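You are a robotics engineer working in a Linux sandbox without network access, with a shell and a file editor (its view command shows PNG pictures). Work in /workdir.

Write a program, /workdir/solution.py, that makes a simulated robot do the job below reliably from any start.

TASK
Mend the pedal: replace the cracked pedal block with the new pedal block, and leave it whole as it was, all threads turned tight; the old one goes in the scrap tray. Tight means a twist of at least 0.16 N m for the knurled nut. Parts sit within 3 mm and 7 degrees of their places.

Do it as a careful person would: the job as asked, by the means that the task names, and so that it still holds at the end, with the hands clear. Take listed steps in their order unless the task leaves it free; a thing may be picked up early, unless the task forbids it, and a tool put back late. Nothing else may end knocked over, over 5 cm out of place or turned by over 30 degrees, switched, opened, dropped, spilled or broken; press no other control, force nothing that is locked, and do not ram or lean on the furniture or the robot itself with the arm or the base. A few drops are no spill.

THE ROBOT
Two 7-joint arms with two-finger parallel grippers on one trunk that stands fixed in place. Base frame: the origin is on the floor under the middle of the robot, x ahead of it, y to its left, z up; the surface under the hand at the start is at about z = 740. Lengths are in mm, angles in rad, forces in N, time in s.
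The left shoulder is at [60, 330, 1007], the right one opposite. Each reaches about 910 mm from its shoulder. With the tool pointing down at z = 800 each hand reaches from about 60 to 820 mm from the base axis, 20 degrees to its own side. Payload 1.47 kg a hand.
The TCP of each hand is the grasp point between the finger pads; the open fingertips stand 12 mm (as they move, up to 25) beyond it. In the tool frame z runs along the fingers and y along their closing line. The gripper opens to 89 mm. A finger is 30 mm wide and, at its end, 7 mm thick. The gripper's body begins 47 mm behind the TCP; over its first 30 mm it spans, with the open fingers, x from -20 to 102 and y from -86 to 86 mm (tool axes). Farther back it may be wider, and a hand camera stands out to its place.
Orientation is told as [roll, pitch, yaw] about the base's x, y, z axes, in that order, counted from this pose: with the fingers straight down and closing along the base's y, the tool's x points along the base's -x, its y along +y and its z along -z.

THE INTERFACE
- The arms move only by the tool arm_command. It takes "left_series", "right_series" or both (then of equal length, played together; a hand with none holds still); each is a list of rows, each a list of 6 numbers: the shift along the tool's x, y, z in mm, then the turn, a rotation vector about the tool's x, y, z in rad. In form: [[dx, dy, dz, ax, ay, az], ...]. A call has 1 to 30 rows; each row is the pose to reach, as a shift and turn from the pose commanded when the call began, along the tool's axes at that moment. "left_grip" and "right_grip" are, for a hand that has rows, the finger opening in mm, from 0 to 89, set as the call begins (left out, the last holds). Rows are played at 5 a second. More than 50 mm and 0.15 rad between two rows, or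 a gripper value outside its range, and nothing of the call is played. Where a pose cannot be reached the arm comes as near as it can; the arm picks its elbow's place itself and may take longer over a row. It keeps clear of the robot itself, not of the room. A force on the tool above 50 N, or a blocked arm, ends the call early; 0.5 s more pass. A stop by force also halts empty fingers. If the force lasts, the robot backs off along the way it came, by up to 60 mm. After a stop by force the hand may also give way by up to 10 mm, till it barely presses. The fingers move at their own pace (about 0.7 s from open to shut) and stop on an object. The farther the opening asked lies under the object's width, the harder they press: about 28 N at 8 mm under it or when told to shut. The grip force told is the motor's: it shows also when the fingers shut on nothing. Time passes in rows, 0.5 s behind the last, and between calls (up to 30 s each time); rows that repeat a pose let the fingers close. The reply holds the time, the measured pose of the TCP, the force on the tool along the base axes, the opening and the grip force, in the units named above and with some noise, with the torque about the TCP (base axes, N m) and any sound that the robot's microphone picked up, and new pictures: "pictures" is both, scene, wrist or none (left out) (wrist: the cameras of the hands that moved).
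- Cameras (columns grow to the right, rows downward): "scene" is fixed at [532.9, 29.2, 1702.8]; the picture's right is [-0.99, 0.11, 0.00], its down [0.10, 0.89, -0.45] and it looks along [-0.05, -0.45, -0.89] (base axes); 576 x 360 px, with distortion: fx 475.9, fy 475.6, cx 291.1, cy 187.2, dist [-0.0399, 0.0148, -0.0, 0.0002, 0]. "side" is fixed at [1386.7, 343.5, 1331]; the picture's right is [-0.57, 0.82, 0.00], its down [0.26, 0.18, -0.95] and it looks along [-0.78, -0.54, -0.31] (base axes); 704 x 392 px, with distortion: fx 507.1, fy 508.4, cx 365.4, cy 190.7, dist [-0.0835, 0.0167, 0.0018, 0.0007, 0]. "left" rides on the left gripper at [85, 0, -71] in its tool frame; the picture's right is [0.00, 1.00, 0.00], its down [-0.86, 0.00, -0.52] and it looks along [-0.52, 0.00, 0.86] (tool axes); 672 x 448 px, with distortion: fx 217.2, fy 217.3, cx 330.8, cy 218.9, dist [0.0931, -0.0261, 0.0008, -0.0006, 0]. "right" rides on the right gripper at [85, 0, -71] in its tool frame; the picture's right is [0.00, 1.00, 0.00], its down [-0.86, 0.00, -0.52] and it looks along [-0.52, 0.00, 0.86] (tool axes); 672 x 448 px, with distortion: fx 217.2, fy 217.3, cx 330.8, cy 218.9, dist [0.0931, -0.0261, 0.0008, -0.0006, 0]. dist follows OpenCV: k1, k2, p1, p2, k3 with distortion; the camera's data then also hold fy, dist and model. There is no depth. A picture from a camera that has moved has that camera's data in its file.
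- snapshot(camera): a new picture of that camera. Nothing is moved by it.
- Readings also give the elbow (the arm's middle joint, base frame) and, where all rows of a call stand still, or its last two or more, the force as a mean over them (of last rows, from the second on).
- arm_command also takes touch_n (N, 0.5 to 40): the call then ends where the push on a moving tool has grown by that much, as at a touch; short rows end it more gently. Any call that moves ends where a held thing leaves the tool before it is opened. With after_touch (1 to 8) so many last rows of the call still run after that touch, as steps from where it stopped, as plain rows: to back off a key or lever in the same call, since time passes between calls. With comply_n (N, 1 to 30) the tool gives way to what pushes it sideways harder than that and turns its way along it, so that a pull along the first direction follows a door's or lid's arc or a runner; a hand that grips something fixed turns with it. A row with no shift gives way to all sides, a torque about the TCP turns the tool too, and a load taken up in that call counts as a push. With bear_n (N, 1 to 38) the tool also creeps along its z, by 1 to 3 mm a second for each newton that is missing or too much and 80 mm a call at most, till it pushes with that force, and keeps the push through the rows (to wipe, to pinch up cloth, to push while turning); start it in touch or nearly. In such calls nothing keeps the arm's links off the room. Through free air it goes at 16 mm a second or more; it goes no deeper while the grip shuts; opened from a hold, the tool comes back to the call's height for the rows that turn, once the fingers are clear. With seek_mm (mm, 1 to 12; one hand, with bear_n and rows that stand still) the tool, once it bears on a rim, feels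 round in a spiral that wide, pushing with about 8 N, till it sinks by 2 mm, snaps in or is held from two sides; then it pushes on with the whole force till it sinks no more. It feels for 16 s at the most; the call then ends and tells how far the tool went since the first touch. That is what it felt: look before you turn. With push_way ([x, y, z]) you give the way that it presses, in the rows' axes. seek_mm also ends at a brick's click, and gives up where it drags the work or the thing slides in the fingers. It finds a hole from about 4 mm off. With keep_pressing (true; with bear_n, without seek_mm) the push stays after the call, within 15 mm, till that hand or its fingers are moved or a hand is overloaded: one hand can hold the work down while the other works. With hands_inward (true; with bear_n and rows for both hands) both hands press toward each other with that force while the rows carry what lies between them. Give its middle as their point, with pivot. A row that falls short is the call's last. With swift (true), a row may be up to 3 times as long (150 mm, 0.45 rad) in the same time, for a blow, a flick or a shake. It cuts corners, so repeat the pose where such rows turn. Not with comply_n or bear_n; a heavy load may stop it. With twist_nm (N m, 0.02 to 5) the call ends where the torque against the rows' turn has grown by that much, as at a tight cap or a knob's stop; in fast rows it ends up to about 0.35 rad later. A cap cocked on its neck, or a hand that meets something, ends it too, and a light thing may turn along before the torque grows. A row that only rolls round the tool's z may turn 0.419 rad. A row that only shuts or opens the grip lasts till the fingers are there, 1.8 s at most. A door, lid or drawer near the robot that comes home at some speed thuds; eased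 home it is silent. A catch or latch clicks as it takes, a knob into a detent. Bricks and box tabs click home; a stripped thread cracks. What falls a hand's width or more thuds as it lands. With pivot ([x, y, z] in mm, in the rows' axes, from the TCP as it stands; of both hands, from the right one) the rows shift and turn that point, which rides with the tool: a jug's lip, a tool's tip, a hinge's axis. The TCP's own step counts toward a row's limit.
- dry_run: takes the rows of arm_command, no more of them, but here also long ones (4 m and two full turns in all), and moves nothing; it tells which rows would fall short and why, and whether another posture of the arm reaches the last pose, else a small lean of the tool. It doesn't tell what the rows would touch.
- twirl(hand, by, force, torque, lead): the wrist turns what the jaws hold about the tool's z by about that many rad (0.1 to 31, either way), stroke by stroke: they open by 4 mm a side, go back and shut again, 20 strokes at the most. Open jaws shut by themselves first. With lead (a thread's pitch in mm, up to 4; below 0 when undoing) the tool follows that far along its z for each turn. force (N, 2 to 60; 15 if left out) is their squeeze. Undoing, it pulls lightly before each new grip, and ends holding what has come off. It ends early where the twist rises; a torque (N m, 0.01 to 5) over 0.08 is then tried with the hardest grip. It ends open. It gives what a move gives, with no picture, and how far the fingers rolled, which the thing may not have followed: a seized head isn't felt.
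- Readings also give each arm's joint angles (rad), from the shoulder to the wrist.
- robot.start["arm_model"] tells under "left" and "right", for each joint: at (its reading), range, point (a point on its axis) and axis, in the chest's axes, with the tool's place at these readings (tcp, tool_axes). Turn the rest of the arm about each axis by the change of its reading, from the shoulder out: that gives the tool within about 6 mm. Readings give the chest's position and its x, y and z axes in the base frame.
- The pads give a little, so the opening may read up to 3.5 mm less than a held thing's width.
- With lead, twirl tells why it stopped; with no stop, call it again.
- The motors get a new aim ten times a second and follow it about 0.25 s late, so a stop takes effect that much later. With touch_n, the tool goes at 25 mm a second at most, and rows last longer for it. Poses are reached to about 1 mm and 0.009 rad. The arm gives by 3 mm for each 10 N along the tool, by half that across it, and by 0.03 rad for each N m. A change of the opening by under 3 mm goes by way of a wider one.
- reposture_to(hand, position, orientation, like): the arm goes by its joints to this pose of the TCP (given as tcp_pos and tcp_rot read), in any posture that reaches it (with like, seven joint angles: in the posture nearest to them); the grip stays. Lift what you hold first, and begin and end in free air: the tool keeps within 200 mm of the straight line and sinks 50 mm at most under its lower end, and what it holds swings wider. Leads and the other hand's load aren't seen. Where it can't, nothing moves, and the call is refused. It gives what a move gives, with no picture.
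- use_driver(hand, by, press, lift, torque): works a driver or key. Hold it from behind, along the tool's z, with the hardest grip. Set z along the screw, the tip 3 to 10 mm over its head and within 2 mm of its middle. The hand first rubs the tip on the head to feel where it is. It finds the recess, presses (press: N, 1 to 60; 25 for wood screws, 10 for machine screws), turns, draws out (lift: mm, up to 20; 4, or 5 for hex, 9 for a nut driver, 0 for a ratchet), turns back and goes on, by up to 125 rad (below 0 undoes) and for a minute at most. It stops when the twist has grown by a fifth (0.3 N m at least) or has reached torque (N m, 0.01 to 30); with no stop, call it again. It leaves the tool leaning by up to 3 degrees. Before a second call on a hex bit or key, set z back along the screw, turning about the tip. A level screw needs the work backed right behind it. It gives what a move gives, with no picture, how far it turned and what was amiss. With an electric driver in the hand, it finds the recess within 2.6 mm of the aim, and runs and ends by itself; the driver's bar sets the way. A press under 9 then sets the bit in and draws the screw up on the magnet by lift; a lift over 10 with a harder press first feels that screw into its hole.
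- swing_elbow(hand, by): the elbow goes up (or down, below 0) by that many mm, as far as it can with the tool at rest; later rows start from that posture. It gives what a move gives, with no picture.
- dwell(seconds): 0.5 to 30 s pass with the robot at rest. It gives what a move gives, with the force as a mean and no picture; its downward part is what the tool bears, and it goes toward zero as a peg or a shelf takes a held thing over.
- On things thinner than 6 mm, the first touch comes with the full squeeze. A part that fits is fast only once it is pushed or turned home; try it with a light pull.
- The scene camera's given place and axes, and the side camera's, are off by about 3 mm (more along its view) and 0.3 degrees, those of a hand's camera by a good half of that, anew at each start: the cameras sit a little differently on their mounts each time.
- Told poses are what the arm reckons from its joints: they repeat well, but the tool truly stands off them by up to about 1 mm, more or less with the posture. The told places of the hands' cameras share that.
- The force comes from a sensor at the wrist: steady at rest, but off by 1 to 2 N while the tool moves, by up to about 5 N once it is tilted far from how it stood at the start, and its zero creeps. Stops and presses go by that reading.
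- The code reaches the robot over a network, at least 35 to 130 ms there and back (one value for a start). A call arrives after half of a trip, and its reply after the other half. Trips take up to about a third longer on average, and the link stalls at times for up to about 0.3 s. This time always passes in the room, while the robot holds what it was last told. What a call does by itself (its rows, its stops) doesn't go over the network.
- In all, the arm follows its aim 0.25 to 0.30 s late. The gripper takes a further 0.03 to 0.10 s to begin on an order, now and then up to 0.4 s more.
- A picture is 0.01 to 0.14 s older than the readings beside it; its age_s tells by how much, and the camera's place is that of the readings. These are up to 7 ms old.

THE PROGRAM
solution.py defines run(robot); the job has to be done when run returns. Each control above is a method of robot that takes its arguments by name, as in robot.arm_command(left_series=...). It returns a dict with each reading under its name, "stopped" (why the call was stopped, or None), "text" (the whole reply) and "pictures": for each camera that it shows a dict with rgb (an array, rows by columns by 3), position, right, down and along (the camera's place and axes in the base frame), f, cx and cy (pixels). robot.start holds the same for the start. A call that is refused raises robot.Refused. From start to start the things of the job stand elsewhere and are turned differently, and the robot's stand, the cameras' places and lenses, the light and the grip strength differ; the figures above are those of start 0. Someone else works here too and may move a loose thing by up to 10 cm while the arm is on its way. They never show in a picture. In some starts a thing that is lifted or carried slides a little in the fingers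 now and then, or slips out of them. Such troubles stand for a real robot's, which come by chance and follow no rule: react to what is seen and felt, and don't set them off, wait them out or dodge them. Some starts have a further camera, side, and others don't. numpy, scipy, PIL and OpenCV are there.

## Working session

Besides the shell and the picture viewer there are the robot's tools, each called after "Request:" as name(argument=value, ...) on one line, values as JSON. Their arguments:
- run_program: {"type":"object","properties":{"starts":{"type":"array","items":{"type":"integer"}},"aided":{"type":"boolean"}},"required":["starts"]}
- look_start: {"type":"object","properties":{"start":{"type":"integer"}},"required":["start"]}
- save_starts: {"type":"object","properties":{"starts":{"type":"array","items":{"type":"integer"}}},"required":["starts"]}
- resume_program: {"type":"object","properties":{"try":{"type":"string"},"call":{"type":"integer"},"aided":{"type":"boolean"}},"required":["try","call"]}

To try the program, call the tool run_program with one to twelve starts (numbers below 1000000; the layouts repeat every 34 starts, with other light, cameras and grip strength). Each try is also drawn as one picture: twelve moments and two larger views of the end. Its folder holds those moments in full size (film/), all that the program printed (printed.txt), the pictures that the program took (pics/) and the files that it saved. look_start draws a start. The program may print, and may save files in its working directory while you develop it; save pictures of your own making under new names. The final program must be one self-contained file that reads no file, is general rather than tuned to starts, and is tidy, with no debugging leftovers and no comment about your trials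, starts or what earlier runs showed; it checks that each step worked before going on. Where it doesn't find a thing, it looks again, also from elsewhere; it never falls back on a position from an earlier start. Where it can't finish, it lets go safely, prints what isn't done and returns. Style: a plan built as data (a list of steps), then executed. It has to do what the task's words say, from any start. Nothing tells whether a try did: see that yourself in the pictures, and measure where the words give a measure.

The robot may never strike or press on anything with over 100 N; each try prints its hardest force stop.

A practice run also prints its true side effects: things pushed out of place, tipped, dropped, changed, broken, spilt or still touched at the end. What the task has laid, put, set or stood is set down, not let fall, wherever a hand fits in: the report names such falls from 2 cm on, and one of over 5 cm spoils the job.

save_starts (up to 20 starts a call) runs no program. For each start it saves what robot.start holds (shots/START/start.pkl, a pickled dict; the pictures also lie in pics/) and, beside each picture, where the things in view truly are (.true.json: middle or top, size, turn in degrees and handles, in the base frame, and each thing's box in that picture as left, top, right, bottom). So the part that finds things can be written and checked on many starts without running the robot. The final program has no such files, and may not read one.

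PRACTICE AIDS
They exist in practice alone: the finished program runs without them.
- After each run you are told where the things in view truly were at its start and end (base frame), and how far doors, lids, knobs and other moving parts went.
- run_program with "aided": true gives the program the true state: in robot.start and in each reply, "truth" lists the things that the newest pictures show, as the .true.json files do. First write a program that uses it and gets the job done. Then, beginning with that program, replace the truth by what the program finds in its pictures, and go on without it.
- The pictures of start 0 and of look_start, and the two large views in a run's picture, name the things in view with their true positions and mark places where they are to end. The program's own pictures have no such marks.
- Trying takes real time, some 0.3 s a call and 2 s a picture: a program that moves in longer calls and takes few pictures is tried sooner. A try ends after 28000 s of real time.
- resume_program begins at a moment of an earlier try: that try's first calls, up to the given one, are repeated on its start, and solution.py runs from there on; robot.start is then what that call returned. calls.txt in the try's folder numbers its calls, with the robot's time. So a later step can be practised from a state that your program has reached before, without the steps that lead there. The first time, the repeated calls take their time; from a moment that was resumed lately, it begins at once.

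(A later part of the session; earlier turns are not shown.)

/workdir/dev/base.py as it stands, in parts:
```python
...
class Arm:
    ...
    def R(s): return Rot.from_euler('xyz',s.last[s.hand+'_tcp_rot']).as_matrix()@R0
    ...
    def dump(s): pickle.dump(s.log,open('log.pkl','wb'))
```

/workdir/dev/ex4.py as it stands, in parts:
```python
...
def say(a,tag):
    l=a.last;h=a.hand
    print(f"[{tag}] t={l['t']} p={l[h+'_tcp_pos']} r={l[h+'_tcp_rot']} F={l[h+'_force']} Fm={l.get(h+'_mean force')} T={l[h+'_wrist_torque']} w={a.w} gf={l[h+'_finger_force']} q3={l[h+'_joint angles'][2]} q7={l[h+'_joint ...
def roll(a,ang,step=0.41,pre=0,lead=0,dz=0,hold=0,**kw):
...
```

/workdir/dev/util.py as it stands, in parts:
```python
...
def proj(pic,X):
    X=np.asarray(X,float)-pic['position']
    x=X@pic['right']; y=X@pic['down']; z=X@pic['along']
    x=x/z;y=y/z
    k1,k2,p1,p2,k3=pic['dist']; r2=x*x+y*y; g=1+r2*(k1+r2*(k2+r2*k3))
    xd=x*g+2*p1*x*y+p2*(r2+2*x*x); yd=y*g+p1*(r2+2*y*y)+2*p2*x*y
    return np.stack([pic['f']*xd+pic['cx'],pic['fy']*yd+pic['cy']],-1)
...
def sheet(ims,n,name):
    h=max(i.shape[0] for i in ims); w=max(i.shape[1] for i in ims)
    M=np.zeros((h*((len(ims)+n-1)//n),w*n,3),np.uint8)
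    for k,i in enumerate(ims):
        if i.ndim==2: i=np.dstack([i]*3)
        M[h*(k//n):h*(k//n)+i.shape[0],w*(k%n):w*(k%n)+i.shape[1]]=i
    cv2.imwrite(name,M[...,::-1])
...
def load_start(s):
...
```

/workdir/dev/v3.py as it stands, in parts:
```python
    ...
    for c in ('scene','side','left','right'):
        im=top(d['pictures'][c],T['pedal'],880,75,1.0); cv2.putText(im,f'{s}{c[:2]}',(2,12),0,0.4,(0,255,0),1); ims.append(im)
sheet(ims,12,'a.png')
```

View /workdir/dev/a.png

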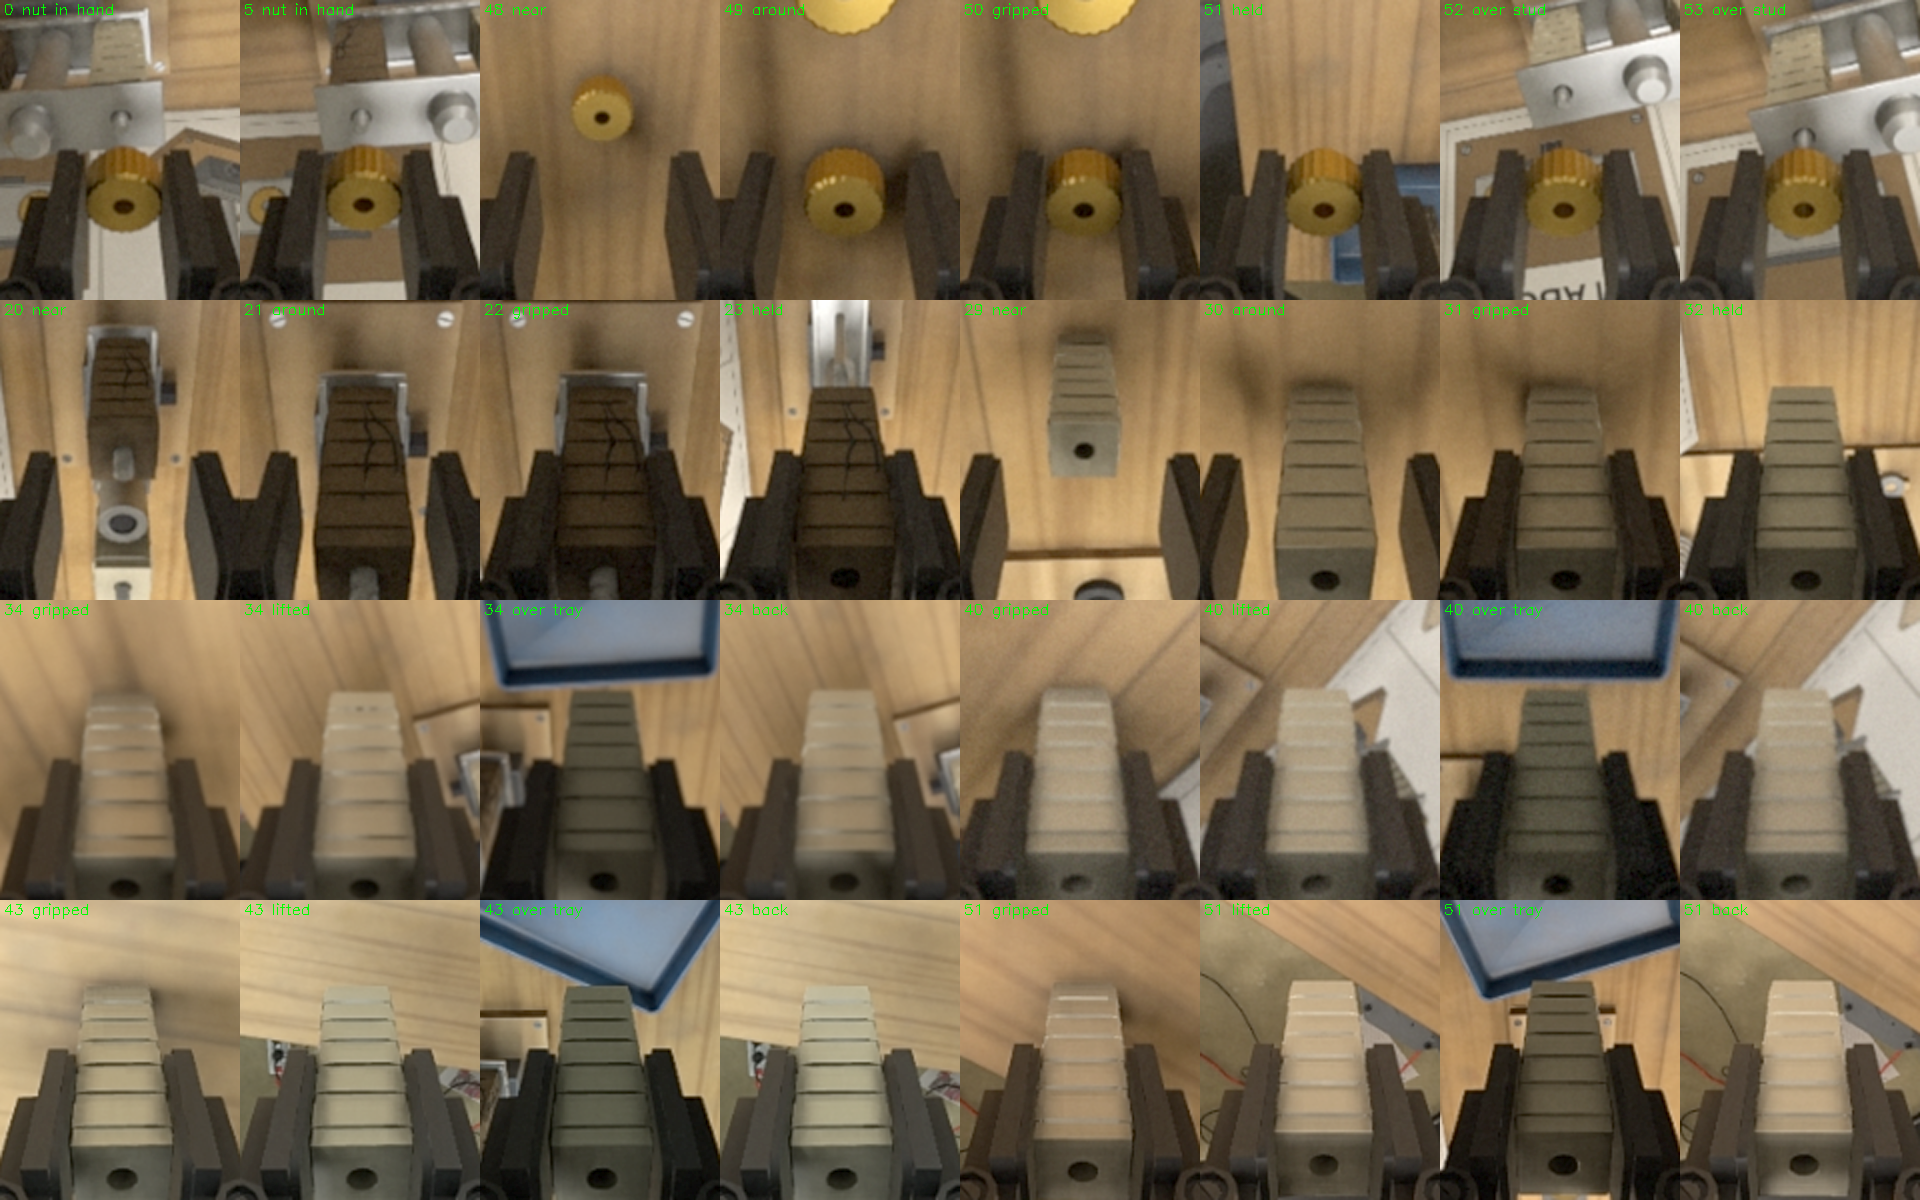

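```bash
cd /workdir/dev && cat > v5.py <<'E'
from util import *
from scipy.spatial.transform import Rotation as Rot
R0=np.diag([-1.,1,-1])
def plane(pic,p,R,ax,off,rng,zr):
    a=np.arange(rng[0],rng[1],0.5); z=np.arange(zr[0],zr[1],0.5)
    A,Zz=np.meshgrid(a,z); T=np.zeros(A.shape+(3,)); T[...,ax]=A; T[...,1-ax]=off; T[...,2]=Zz
    uv=proj(pic,p+T@R.T).astype(np.float32)
    im=cv2.remap(pic['rgb'],uv[...,0],uv[...,1],cv2.INTER_CUBIC); im=(255*(im/255.)**0.55).astype(np.uint8)
    for k in range(-300,300,20):
        x=int((k-rng[0])*2); y=int((k-zr[0])*2)
        if 0<=x<im.shape[1]: im[::4,x]=(0,255,0) if k else (255,0,0); cv2.putText(im,str(k),(x,10),0,0.3,(0,255,255),1)
        if 0<=y<im.shape[0]: im[y,::4]=(0,255,0) if k else (255,0,0); cv2.putText(im,str(k),(0,y),0,0.3,(0,255,255),1)
    return im
L=pickle.load(open('../runs/005_start5/log.pkl','rb'))
print([(l['tag'],l['w']) for l in L])
ims=[]
seen=set()
for l in L:
    k=round(l['w']/10)
    if k in seen: continue
    seen.add(k); im=plane(l['pic'],l['p'],l['R'],1,16,(-110,110),(-70,40)); cv2.putText(im,str(l['w']),(200,200),0,0.6,(255,255,0),2); ims.append(im)
sheet(ims,4,'a.png')
ims=[]
c=[]
for s in range(34):
    d,T=load_start(s)
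    for h in ('left','right'):
        p=np.array(d[h+'_tcp_pos']); R=Rot.from_euler('xyz',d[h+'_tcp_rot']).as_matrix()@R0
        for cam in ('side','left','right'):
            if cam==h: continue
            pic=d['pictures'][cam]; e=R.T@(pic['position']-(p+R@[0,0,-70])); uv=proj(pic,np.array([p,p+R@[0,0,-200]]))
            H,W=pic['rgb'].shape[:2]
            if (uv>0).all() and (uv[:,0]<W).all() and (uv[:,1]<H).all(): c.append((s,h,cam,e/np.linalg.norm(e),np.linalg.norm(e),p,R,pic))
for ax in (0,1):
    for k in sorted(c,key=lambda k:-abs(k[3][1-ax]))[:4]:
        print(k[:5]); ims.append(plane(k[7],k[5],k[6],ax,0,(-120,130),(-280,40)))
sheet(ims,4,'b.png')
E
python v5.py
```

```text
[('g89', 88.8), ('g60', 60.1), ('g40', 39.9), ('g30', 30.0), ('g22', 22.1), ('g10', 10.1), ('g0', 0.0), ('above', 39.9), ('at', 39.9), ('tw', 52.7), ('tw', 32.8), ('tw', 32.8), ('tw', 32.8)]
(24, 'right', 'side', array([-0.00420797,  0.99987211,  0.01542921]), np.float64(1354.5732390683054))
(24, 'left', 'side', array([-0.06582127,  0.99730385,  0.03244374]), np.float64(1036.7609981407816))
(20, 'right', 'side', array([-0.04226251,  0.98096416, -0.18953418]), np.float64(1285.17867631374))
(28, 'right', 'side', array([-0.2225068 ,  0.97463195, -0.02415149]), np.float64(1341.532057015411))
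(11, 'left', 'side', array([ 0.97670199, -0.03673754, -0.21143221]), np.float64(1045.2522996865398))
(18, 'right', 'side', array([ 0.97615485, -0.08491009, -0.19977982]), np.float64(939.0337640362035))
(11, 'right', 'side', array([ 0.94473746,  0.25825134, -0.20193411]), np.float64(1072.4966658974574))
(0, 'left', 'side', array([-0.93669094,  0.33791218, -0.09179022]), np.float64(1140.6443880544016))
```

View /workdir/dev/a.png

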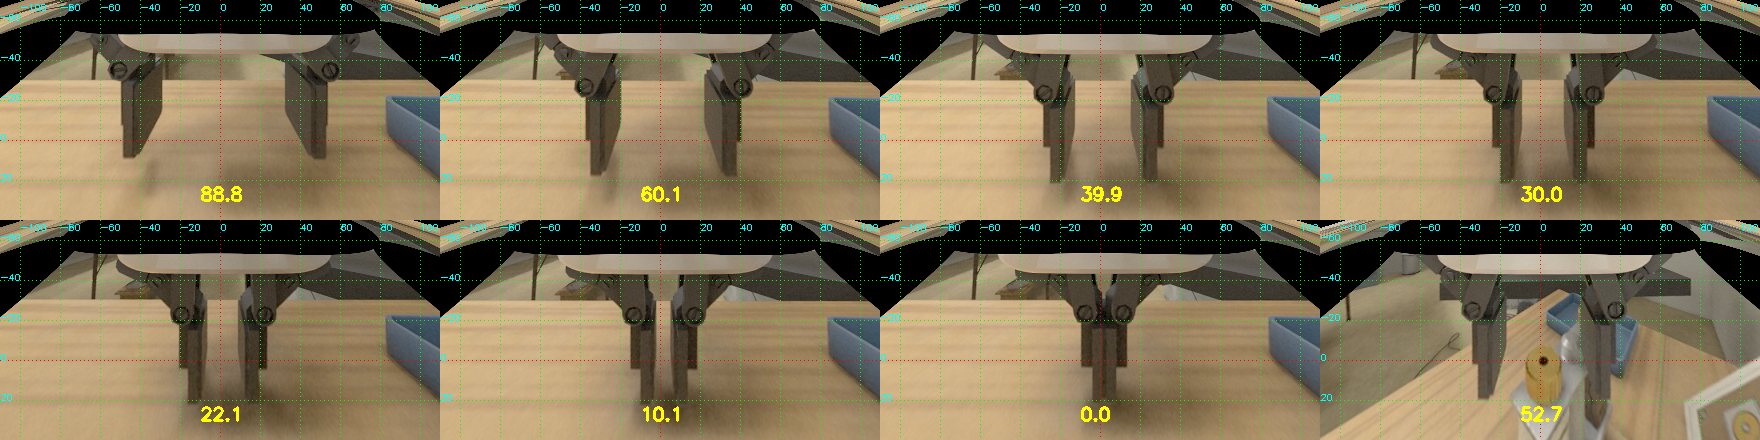

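View /workdir/dev/b.png

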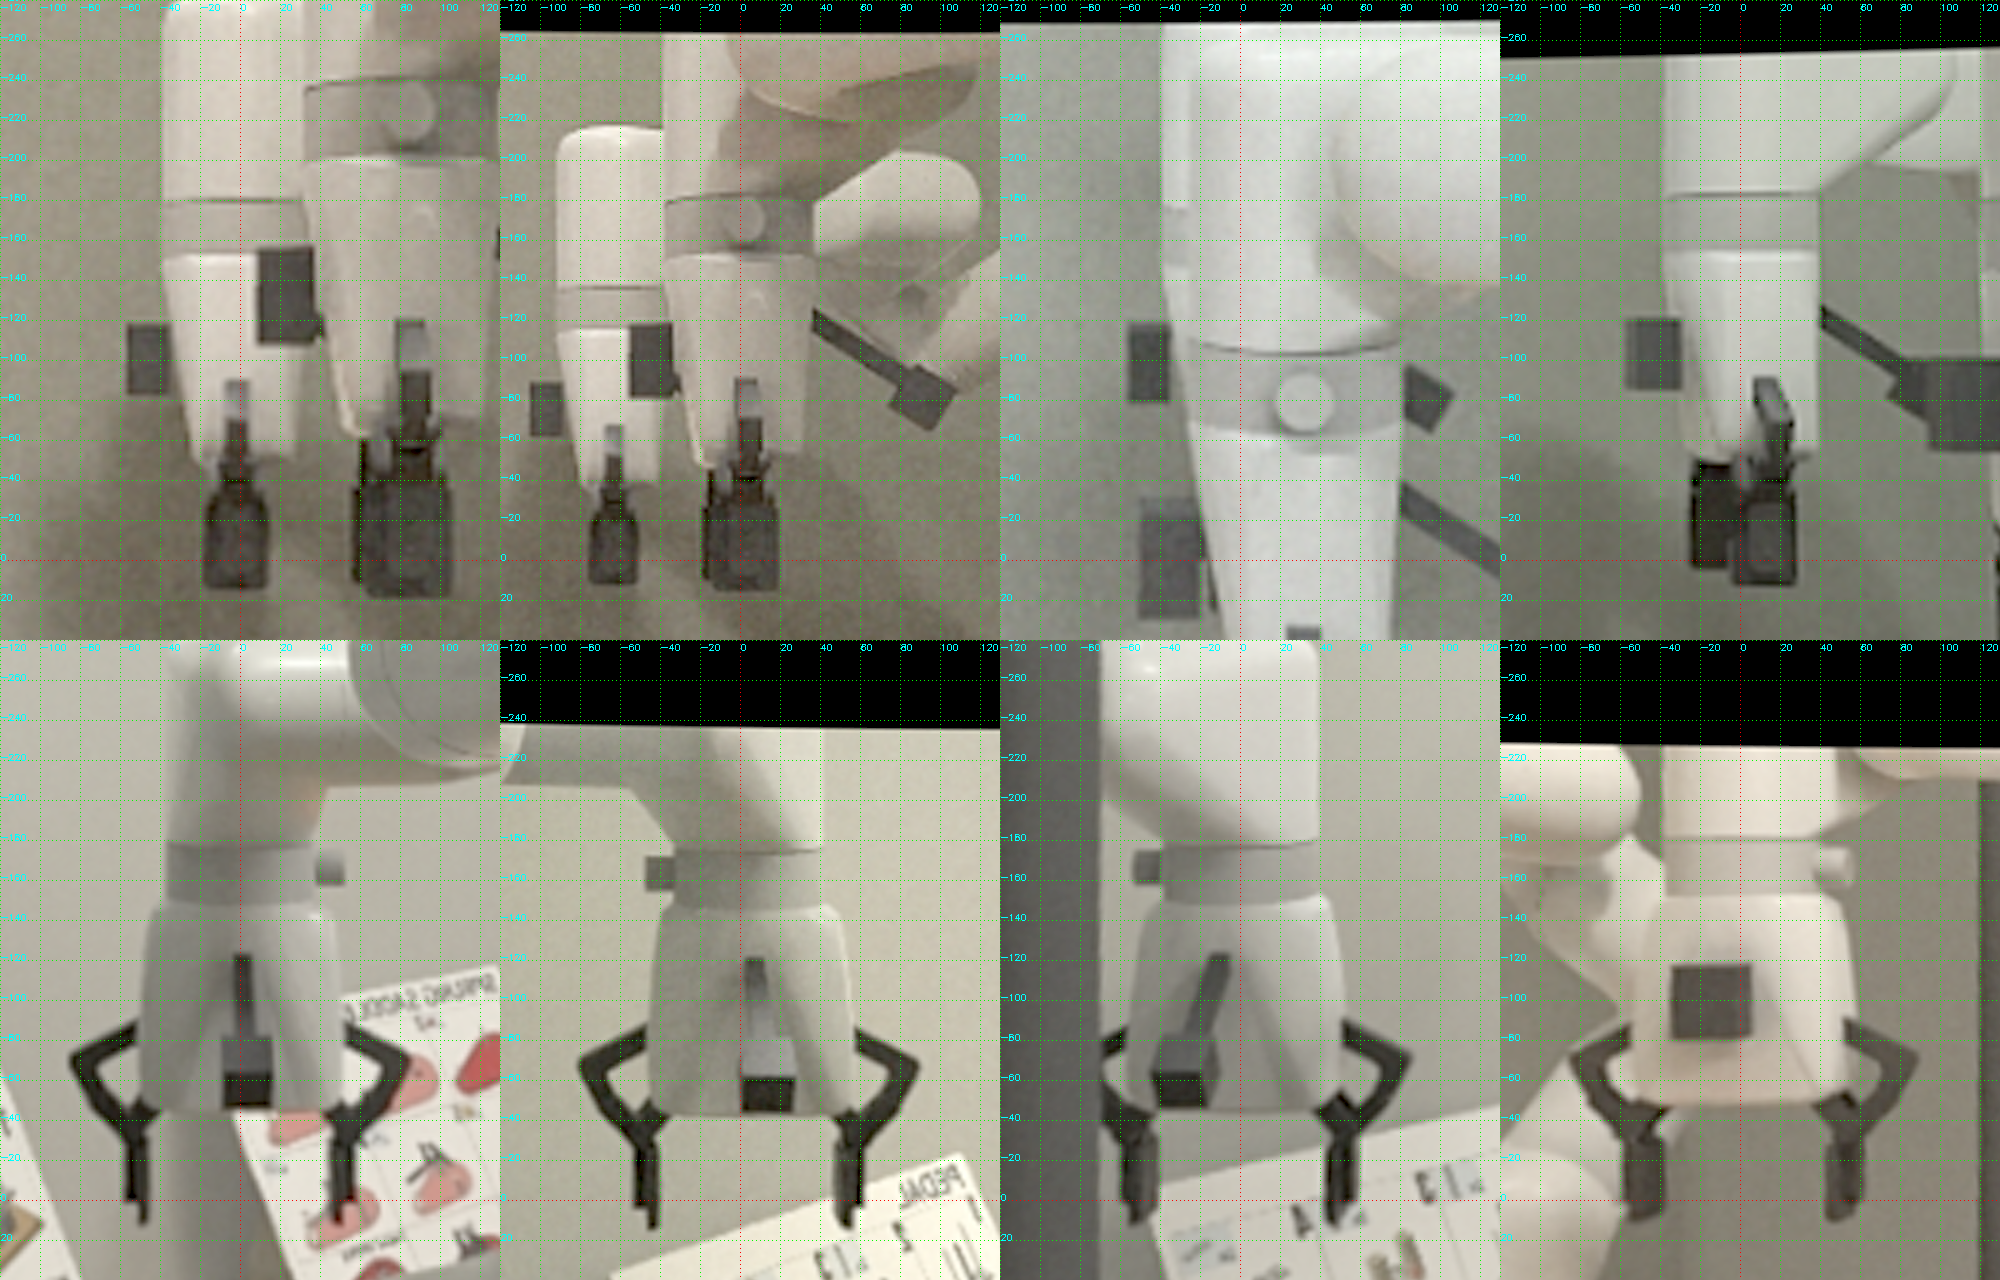

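```bash
mkdir -p /workdir/src && cd /workdir/src && cat > p0_head.py <<'E'
"""Mend the pedal: swap the cracked block for the new one and screw the pedal together again.

Lengths are in mm and angles in rad. Positions are in the robot's base frame.
"""
import cv2
import numpy as np
from scipy import ndimage
from scipy.optimize import least_squares, minimize
from scipy.spatial.transform import Rotation

UP = np.array([0.0, 0.0, 1.0])
TABLE = 740.0

# The pedal and its parts; heights count from the table.
ROD_OFFSET = 33.0
BLOCK_SEAT = 50.0
PLATE_SEAT = 122.0
NUT_SEAT = 125.0
STUD_TOP = 133.0
CAP_TOP = 137.0
NUT_TOP = 143.0
TRAY_HALF = np.array([55.0, 75.0])
TRAY_FLOOR = 4.0
TRAY_RIM = 30.0


def wrap(angle, period=2 * np.pi):
    return (angle + period / 2) % period - period / 2


def heading(angle):
    return np.array([np.cos(angle), np.sin(angle), 0.0])


def turned(axis, angle):
    return Rotation.from_rotvec(np.multiply(axis, angle)).as_matrix()


def at_height(point, z):
    return np.array([point[0], point[1], z], float)


def apart(a, b):
    return float(np.hypot(a[0] - b[0], a[1] - b[1]))
E
cat > p1_vision.py <<'E'


# ---------------------------------------------------------------- pictures

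LIGHT, RED, YELLOW = 0, 1, 2


class View:
    """A picture with its camera. Its layers are log brightness and two log colour ratios, all counted from wood."""

    def __init__(self, picture, on_hand=False, mount_error=np.zeros(6)):
        self.picture = picture
        self.told_axes = np.array([picture["right"], picture["down"], picture["along"]], float)
        self.correct(mount_error)
        rgb = cv2.GaussianBlur(np.asarray(picture["rgb"], np.float32), (0, 0), 0.5) + 4.0
        logs = np.log(rgb)
        layers = np.dstack([np.log(rgb.mean(2)), logs[..., 0] - logs[..., 1], logs[..., 1] - logs[..., 2]])
        if on_hand:
            layers = layers[:int(0.86 * len(layers))]
        self.layers = layers - self.wood_colour(layers)

    @staticmethod
    def wood_colour(layers):
        pixels = layers[::3, ::3].reshape(-1, 3)
        brown = pixels[(np.abs(pixels[:, RED] - 0.28) < 0.16) & (np.abs(pixels[:, YELLOW] - 0.5) < 0.22)]
        if len(brown) < 50:
            return np.float32([np.median(pixels[:, LIGHT]), 0.26, 0.48])
        return np.median(brown[brown[:, LIGHT] > np.percentile(brown[:, LIGHT], 85) - 0.4], axis=0)

    def correct(self, mount_error):
        self.origin = np.asarray(self.picture["position"], float) + mount_error[:3] @ self.told_axes
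        self.axes = Rotation.from_rotvec(mount_error[3:]).as_matrix().T @ self.told_axes

    def project(self, points):
        pic = self.picture
        local = (np.asarray(points, float) - self.origin) @ self.axes.T
        depth = np.maximum(local[..., 2], 1e-3)
        x, y = local[..., 0] / depth, local[..., 1] / depth
        k1, k2, p1, p2, k3 = pic.get("dist", np.zeros(5))
        beyond = x * x + y * y > 3.6
        x, y = np.where(beyond, 0.0, x), np.where(beyond, 0.0, y)
        r2 = x * x + y * y
        gain = 1 + r2 * (k1 + r2 * (k2 + r2 * k3))
        column = pic["f"] * (x * gain + 2 * p1 * x * y + p2 * (r2 + 2 * x * x)) + pic["cx"]
        row = pic.get("fy", pic["f"]) * (y * gain + p1 * (r2 + 2 * y * y) + 2 * p2 * x * y) + pic["cy"]
        return np.where(beyond[..., None], -100.0, np.stack([column, row], -1))

    def sample(self, points):
        """The layers where these points show; black where they lie outside the picture."""
        pixels = self.project(points)
        where = pixels.reshape(-1, 2)[:, ::-1].T
        values = [ndimage.map_coordinates(self.layers[..., k], where, order=1, cval=blank)
                  for k, blank in enumerate((-3.0, -0.2, -0.4))]
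        return np.stack(values, -1).reshape(pixels.shape[:-1] + (3,))


def grid(centre, half, step, axes=np.eye(3)):
    """Points of a square round centre, in the plane of the first two of the axes."""
    ticks = np.arange(-round(half / step), round(half / step) + 1) * step
    a, b = np.meshgrid(ticks, ticks)
    return centre + a[..., None] * axes[:, 0] + b[..., None] * axes[:, 1]


def ring_mean(layer, inner, outer, step):
    radius = np.linalg.norm(grid(np.zeros(3), outer + step, step), axis=-1)
    kernel = np.clip((outer - radius) / step + 0.5, 0, 1)
    if inner:
        kernel -= np.clip((inner - radius) / step + 0.5, 0, 1)
    return cv2.filter2D(layer, -1, np.float32(kernel / kernel.sum()), borderType=cv2.BORDER_REPLICATE)


def shifted(layer, offset, step):
    """The layer as read at an offset from each cell."""
    matrix = np.float32([[1, 0, -offset[0] / step], [0, 1, -offset[1] / step]])
    return cv2.warpAffine(layer, matrix, layer.shape[::-1], borderMode=cv2.BORDER_REPLICATE)


def peaks(score, spacing, count, floor):
    tops = np.argwhere((score == ndimage.maximum_filter(score, int(spacing) | 1)) & (score > floor))
    return sorted(map(tuple, tops), key=lambda cell: -score[cell])[:count]


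def find_bore(view, centre, radius, search, axes=np.eye(3)):
    """The middle of the dark hole near centre, in the plane of the axes, and its contrast."""
    step = 0.25
    points = grid(centre, search + radius + 4, step, axes)
    light = view.sample(points)[..., LIGHT]
    contrast = ring_mean(light, radius + 0.4, radius + 3, step) - ring_mean(light, 1.0, radius - 0.4, step)
    contrast[np.linalg.norm(points - centre, axis=-1) > search] = -9
    best = np.unravel_index(contrast.argmax(), contrast.shape)
    weight = np.maximum(contrast - 0.9 * contrast[best], 0) + 1e-9 * (contrast == contrast[best])
    weight[np.linalg.norm(points - points[best], axis=-1) > 2] = 0
    return np.tensordot(weight, points, 2) / weight.sum(), float(contrast[best])


def pedal_candidates(views, centre, half, step):
    """Places and directions of two brass nuts with steel between them, best first, with their scores."""
    points = grid(at_height(centre, TABLE + NUT_TOP - 2), half, step)
    maps = []
    for view in views:
        layers = view.sample(points)
        light, yellow = layers[..., LIGHT], layers[..., YELLOW]
        bore = ring_mean(light, 5, 9, step) - ring_mean(light, 0, 3, step)
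        brass = np.minimum(ring_mean(yellow, 3, 9, step), 0.45) + np.clip(bore, -0.1, 0.35)
        maps.append((brass, np.maximum(ring_mean(yellow, 0, 6, step), -0.45)))
    angles = np.radians(np.arange(0, 180, 5))
    scores = np.zeros((len(angles),) + points.shape[:2], np.float32)
    for score, angle in zip(scores, angles):
        along = heading(angle)
        for brass, tint in maps:
            nuts = np.minimum(shifted(brass, ROD_OFFSET * along, step), shifted(brass, -ROD_OFFSET * along, step))
            between = np.maximum.reduce([tint, shifted(tint, 10 * along, step), shifted(tint, -10 * along, step)])
            score += np.maximum(nuts - between - 0.15, 0) * (nuts > -0.15)
    best = scores.max(0)
    return [(at_height(points[cell], TABLE), angles[scores[:, cell[0], cell[1]].argmax()], float(best[cell]))
            for cell in peaks(best, 60 / step, 3, 0.15)]
E
cat > /workdir/dev/t_pedal.py <<'E'
import sys,time; from util import *
exec(open('../src/p0_head.py').read()+open('../src/p1_vision.py').read())
for s in range(34):
    d,T=load_start(s); o=[]
    for cams in (('scene','left','right'),('scene','side','left','right')):
        t=time.time()
        V=[View(d['pictures'][c],c in('left','right')) for c in cams]
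        C=pedal_candidates(V,np.array([450,0,0]),750,2.5)
        o.append(' '.join('%4.0f/%3.0f/%.2f'%(apart(c,T['pedal']),np.degrees(wrap(a-T['yaw'],np.pi)),sc) for c,a,sc in C[:2]))
    print(s,' || '.join(o),'%.1fs'%(time.time()-t),np.round(d['left_tcp_pos']),np.round(d['right_tcp_pos']))
E
cd /workdir/dev && python t_pedal.py
```

```text
0    4/  0/1.78  264/  5/0.54 ||    4/  0/2.00  264/  5/0.54 0.7s [ 318.  -40. 1156.] [ 364. -432. 1164.]
1    3/  0/1.06  107/ 40/0.57 ||    3/  0/1.50   70/ 25/0.58 0.7s [ 343.  191. 1148.] [ 375. -113. 1145.]
2    0/  0/1.67  153/ -5/0.66 ||    0/  0/2.06  203/-90/0.75 0.7s [ 363.  432. 1150.] [ 390.   34. 1069.]
3    3/  0/1.12  188/-75/0.50 ||    3/  0/1.12  251/-70/0.57 0.8s [ 485.  308. 1115.] [ 384.  -78. 1075.]
4    4/  0/0.91  209/-75/0.50 ||   15/  0/1.37  420/ 45/0.62 0.7s [ 423.  188. 1060.] [ 367. -136. 1128.]
5    2/  0/1.34  197/ 55/0.49 ||    2/  0/1.76  197/ 55/0.49 0.8s [ 408.  219. 1064.] [ 370. -128. 1083.]
6    3/  0/1.75  738/ 40/0.52 ||    3/  0/1.75  235/ 75/0.69 0.7s [ 340.  194. 1147.] [ 373. -120. 1155.]
7    0/  0/1.23   60/ 50/0.47 ||    0/  0/1.82  267/ 25/0.60 0.8s [ 326.  401. 1142.] [ 392.    2. 1144.]
8    4/  0/1.71  261/-90/0.46 ||    4/  0/2.11  261/-90/0.46 0.7s [ 392.  482. 1084.] [ 462.   26. 1081.]
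9    4/  0/0.64  217/ 45/0.41 ||    4/  0/1.04  172/-90/0.62 0.7s [ 333.  206. 1148.] [ 362. -150. 1162.]
10    0/  0/1.22  531/  0/0.43 ||    0/  0/1.22  517/  0/0.50 0.7s [ 427.  498. 1109.] [ 462.    6. 1107.]
11    5/  0/0.76  210/ -5/0.54 ||    6/  0/1.36  174/ 65/0.55 0.7s [ 393.  245. 1058.] [ 386.  -70. 1064.]
12    2/  0/2.13  831/ 25/0.55 ||    2/  0/2.13  831/ 25/0.55 0.7s [ 319.  -25. 1166.] [ 297. -450. 1073.]
13    2/  0/1.22  127/  0/0.57 ||    2/  0/1.29  181/ 80/0.76 0.7s [ 373.  120. 1127.] [ 428. -176. 1073.]
14   10/  0/0.97  150/  0/0.47 ||   10/  0/0.97   61/  0/0.68 0.7s [ 408.  218. 1166.] [ 438. -148. 1064.]
15    4/  0/1.32   71/ 30/0.50 ||    6/  0/1.77   71/ 25/0.69 0.8s [ 351.  454. 1102.] [ 316.   50. 1156.]
16    7/  0/1.03  196/ 45/0.43 ||    7/  0/1.30   61/-55/0.49 0.8s [ 336.  202. 1117.] [ 361. -149. 1125.]
17    3/  0/1.48  503/-70/0.50 ||    3/  0/1.84  252/ 75/0.75 0.8s [ 515.  343. 1116.] [ 376. -108. 1105.]
18   12/  5/1.34  229/-40/0.56 ||   12/  5/1.89  229/-40/0.56 0.8s [ 400.  232. 1102.] [ 377. -109. 1125.]
19    2/  0/0.73  189/ 35/0.60 ||    8/  5/1.10   51/ 60/0.62 0.8s [ 434.  160. 1070.] [ 422. -189. 1081.]
20    5/  0/0.86  331/ 45/0.54 ||    5/  0/1.03  331/ 45/0.54 0.7s [ 375.  272. 1094.] [ 379.  -99. 1100.]
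21    4/  0/1.18  177/ 40/0.52 ||    4/  0/1.46  188/-65/0.57 0.7s [ 358.  157. 1165.] [ 378. -100. 1155.]
22    7/  0/1.27  204/ 35/0.51 ||    7/  0/1.81  204/ 35/0.51 0.7s [ 370.  513. 1111.] [ 389.   44. 1105.]
23    0/  0/0.81  208/-45/0.61 ||    3/  0/1.03  196/ 70/0.72 0.7s [ 388.  252. 1079.] [ 370. -128. 1079.]
24    3/  0/1.27   84/ 50/0.66 ||    3/  0/1.27   61/  0/0.70 0.7s [ 366.  141. 1089.] [ 427. -180. 1076.]
25    4/  0/1.49  212/-50/0.56 ||    2/  0/1.49  212/-50/0.56 0.7s [ 346.  307. 1129.] [ 390.  -35. 1099.]
26    4/  0/1.21  203/-55/0.50 ||    4/  0/1.60   78/-75/0.61 0.7s [ 414.  209. 1076.] [ 356. -162. 1129.]
27    4/  0/1.75  147/  5/0.55 ||    4/  0/1.75  170/-65/0.70 0.7s [ 427.  504. 1087.] [ 316.   54. 1148.]
28    5/  0/1.66  252/ 65/0.55 ||    2/  0/2.08  252/ 65/0.55 0.7s [ 322.  223. 1134.] [ 382.  -88. 1153.]
29    2/  0/1.37  224/ 60/0.59 ||    2/  0/1.87  224/ 60/0.59 0.7s [ 395.  242. 1113.] [ 386.  -66. 1113.]
30   14/  0/1.59  437/-40/0.55 ||    3/  0/1.76   59/ 55/0.58 0.7s [ 417.  199. 1093.] [ 431. -170. 1070.]
31    6/  0/0.85   40/-40/0.54 ||    3/-15/0.99   40/ 75/0.67 0.8s [ 420.  195. 1071.] [ 356. -164. 1149.]
32    1/  0/1.31  277/ 30/0.47 ||   14/  0/1.89  241/ 50/0.59 0.8s [ 416.  204. 1071.] [ 383.  -79. 1097.]
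33    9/  0/1.07  242/ 15/0.47 ||    9/  0/1.66  242/ 15/0.47 0.8s [ 430.  171. 1060.] [ 378. -104. 1164.]
```

```bash
cd /workdir/src && cat >> p1_vision.py <<'E'


def fit_pedal(sightings, centre, angle, top):
    """The pedal's middle and direction and the hand camera's mounting error, from its views of both nuts' bores."""
    seen = [(view, view.project(bores)) for view, bores in sightings]
    usual_error = np.array([1.2, 1.2, 2.0, 0.002, 0.002, 0.002])

    def misfit(x):
        bores = at_height(x, top) + np.outer([-1, 1], ROD_OFFSET * heading(x[2]))
        errors = [x[3:]]
        for view, pixels in seen:
            view.correct(x[3:] * usual_error)
            errors.append((view.project(bores) - pixels).ravel() / 0.5)
        return np.concatenate(errors)

    fit = least_squares(misfit, np.r_[centre[:2], angle, np.zeros(6)], loss="soft_l1", diff_step=1e-5)
    return fit.x[:2], fit.x[2], fit.x[3:] * usual_error, float(np.abs(fit.fun[6:]).max() * 0.5)
E
cat > /workdir/dev/t_cal.py <<'E'
import sys,time; from util import *
exec(open('../src/p0_head.py').read()+open('../src/p1_vision.py').read())
M={}
for f in sorted(glob.glob('../runs/011_*/log.pkl')):
    L=pickle.load(open(f,'rb')); s=int(f[17:19]); d,T=load_start(s%34)
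    S=[];o=[]
    for l in L[:4]:
        V=View(l['pic'],True)
        C=pedal_candidates([V],T['pedal']+[7,-5,0],90,1.5); c,a,sc=C[0]
        a=T['yaw']+wrap(a-T['yaw'],np.pi)
        B=[find_bore(V,at_height(c+k*33*heading(a),883),3,7) for k in (-1,1)]
        b=np.array([x[0] for x in B])
        o.append('%.2f/%.2f c%.1f %.1f d%.1f'%(sc,C[1][2] if len(C)>1 else 0,B[0][1],B[1][1],apart(*b)))
        S.append((V,b))
    xy,a,m,r=fit_pedal(S[1:],c,a,883)
    M[s]=m
    print(s,' | '.join(o),'err',np.round(xy-T['pedal'][:2],2),'%.2f'%np.degrees(wrap(a-T['yaw'],np.pi)),np.round(m[:3],1),np.round(np.degrees(m[3:]),2),'res %.2f'%r)
    # residual of block top bore using this calibration
    o=[]
    for l in L[4:8]:
        t=[t for t in l['truth'] if t['name']=='pedal block' and t['foot_top_z'][0]!=790]
        if not t: continue
        V=View(l['pic'],True,m); c=np.array(t[0]['centre'])+[0,0,36]; b,k=find_bore(V,c,3.4,5)
        o.append(f"{l['tag']} {np.round(l['R'].T@(b-c),1)[:2]} {k:.1f}")
    print('      ',' | '.join(o))
pickle.dump(M,open('mount.pkl','wb'))
E
cd /workdir/dev && python t_cal.py
```

```text
34 0.37/0.22 c0.5 0.5 d67.1 | 0.97/0.47 c1.2 1.2 d66.8 | 0.84/0.35 c0.9 1.0 d67.0 | 0.86/0.63 c1.1 0.8 d66.7 err [ 0.68 -0.1 ] -0.04 [-1.2 -1.6  0.6] [ 0.03 -0.02  0.  ] res 0.27
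       far [ 1.1 -0.2] 0.8 | near [1.2 0.2] 1.2 | around [1.3 0.7] 1.2 | gripped [1.4 0.6] 1.0
36 0.51/0.28 c0.8 0.7 d67.0 | 0.96/0.54 c1.6 1.6 d67.1 | 0.86/0.35 c1.2 1.3 d66.6 | 0.89/0.60 c1.3 1.1 d66.5 err [-0.09 -0.18] -0.07 [ 1.2 -0.6  1. ] [0.01 0.03 0.  ] res 0.90
       far [0.5 0.2] 1.1 | near [-0.   0.4] 1.4 | around [-0.2 -0.2] 1.0 | gripped [-0.8 -1.9] 1.1
37 0.33/0.32 c0.1 0.2 d65.3 | 0.63/0.54 c0.6 1.3 d56.3 | 0.78/0.43 c1.0 1.2 d65.4 | 0.84/0.31 c1.1 0.9 d65.4 err [-0.01  0.13] -0.30 [-1.1 -0.5 -2.5] [ 0.03 -0.04 -0.01] res 12.61
       far [ 0.6 -1.8] 0.9 | near [-0.1  0.3] 1.2 | around [-0.7 -0.5] 1.2 | gripped [-0.6 -0.6] 1.0
38 0.54/0.27 c0.8 0.8 d66.2 | 0.88/0.33 c1.7 1.3 d66.0 | 0.81/0.44 c1.3 1.1 d65.9 | 0.85/0.56 c1.3 1.1 d66.0 err [-0.03 -0.64] -0.05 [ 0.7 -0.  -0.1] [0.   0.02 0.  ] res 0.29
       far [0.1 0.3] 1.1 | near [-0.1  0.3] 1.2 | around [-0.3  0.2] 1.4 | gripped [-0.3  0.7] 1.1
40 0.58/0.34 c0.6 0.5 d67.2 | 0.94/0.29 c1.3 1.2 d67.1 | 0.76/0.35 c1.0 1.2 d67.3 | 0.87/0.47 c1.1 0.9 d66.9 err [-0.1   0.14] -0.09 [ 0.8 -0.1  2.1] [0.01 0.02 0.  ] res 0.46
       far [ 0.7 -0.5] 0.8 | near [-0.4  0.2] 1.0 | around [ 0.2 -0.3] 0.7 | gripped [0.2 0.1] 0.5
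42 0.56/0.32 c0.6 0.5 d67.0 | 0.92/0.42 c1.1 1.1 d67.3 | 0.82/0.35 c0.9 1.1 d66.8 | 0.84/0.44 c0.9 0.8 d66.6 err [-0.09 -0.23] -0.01 [ 0.6 -1.4  1.1] [ 0.01  0.01 -0.  ] res 0.31
       far [1.  1.2] 0.8 | near [1.2 0.5] 1.4 | around [1.5 0.8] 1.4 | gripped [-1.   0.6] 1.1
43 0.30/0.30 c0.1 0.2 d65.6 | 0.73/0.45 c1.8 1.8 d67.0 | 0.82/0.34 c1.4 1.3 d66.7 | 0.87/0.40 c1.3 1.2 d66.7 err [-0.12  0.65] 0.05 [0.  0.4 1.9] [-0.01  0.    0.  ] res 0.32
       far [-1.4 -1. ] 1.2 | near [-1.2 -0.6] 1.5 | around [-0.7 -0.5] 1.3 | gripped [-0.1  0.2] 1.2
44 0.48/0.28 c0.8 0.8 d66.1 | 0.86/0.50 c1.8 1.8 d65.8 | 0.88/0.31 c1.5 1.4 d65.8 | 0.90/0.65 c1.2 1.2 d65.5 err [ 0.07 -0.77] -0.18 [1.  1.1 0.1] [-0.02  0.02  0.  ] res 0.35
       far [-0.5 -0.1] 1.2 | near [-1.6  0.6] 1.4 | around [-0.5  1.2] 1.4 | gripped [-1.2  1. ] 1.2
45 0.55/0.29 c0.9 0.7 d66.1 | 0.88/0.39 c1.6 1.5 d65.7 | 0.83/0.35 c1.4 1.3 d65.7 | 0.89/0.42 c1.3 1.2 d65.7 err [0.06 0.66] 0.05 [-0.4  1.3  0.2] [-0.02 -0.    0.  ] res 0.22
       far [ 0.4 -0.8] 1.1 | near [ 0.4 -0.3] 1.4 | around [ 0.1 -1.4] 1.6 | gripped [ 0.5 -0.3] 1.4
50 0.34/0.29 c0.1 0.2 d65.4 | 0.72/0.43 c0.8 1.8 d56.2 | 0.83/0.35 c1.5 1.5 d66.2 | 0.87/0.67 c1.2 1.3 d66.1 err [-0.33 -0.8 ] -0.13 [ 1.1  0.5 -0.2] [ 0.    0.   -0.01] res 13.95
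       far [ 0.7 -0.1] 1.3 | near [ 0.6 -0. ] 1.6 | around [0.7 0.1] 1.3 | gripped [ 0.4 -0.1] 1.1
51 0.44/0.38 c0.7 0.8 d66.0 | 0.95/0.40 c1.7 1.6 d65.3 | 0.83/0.34 c1.5 1.4 d65.0 | 0.84/0.68 c1.2 1.2 d64.6 err [ 0.35 -0.08] -0.21 [-1.4  1.4 -1.1] [-0.04 -0.02  0.  ] res 0.29
       far [ 1.  -0.6] 1.1 | near [ 0.7 -0.2] 1.3 | around [ 0.3 -0.1] 1.1 | gripped [ 0.3 -0.1] 1.1
54 0.44/0.30 c0.6 0.6 d66.6 | 0.94/0.56 c1.6 1.3 d66.6 | 0.81/0.33 c1.2 1.3 d66.4 | 0.87/0.50 c1.1 1.1 d66.3 err [0.04 0.39] -0.24 [ 0.4 -1.9 -0.2] [0.02 0.01 0.  ] res 0.25
       far [-0.2 -0.6] 0.9 | near [-0.3 -0.7] 1.2 | around [-0.5 -0.8] 1.2 | gripped [-0.2  0.1] 0.8
```

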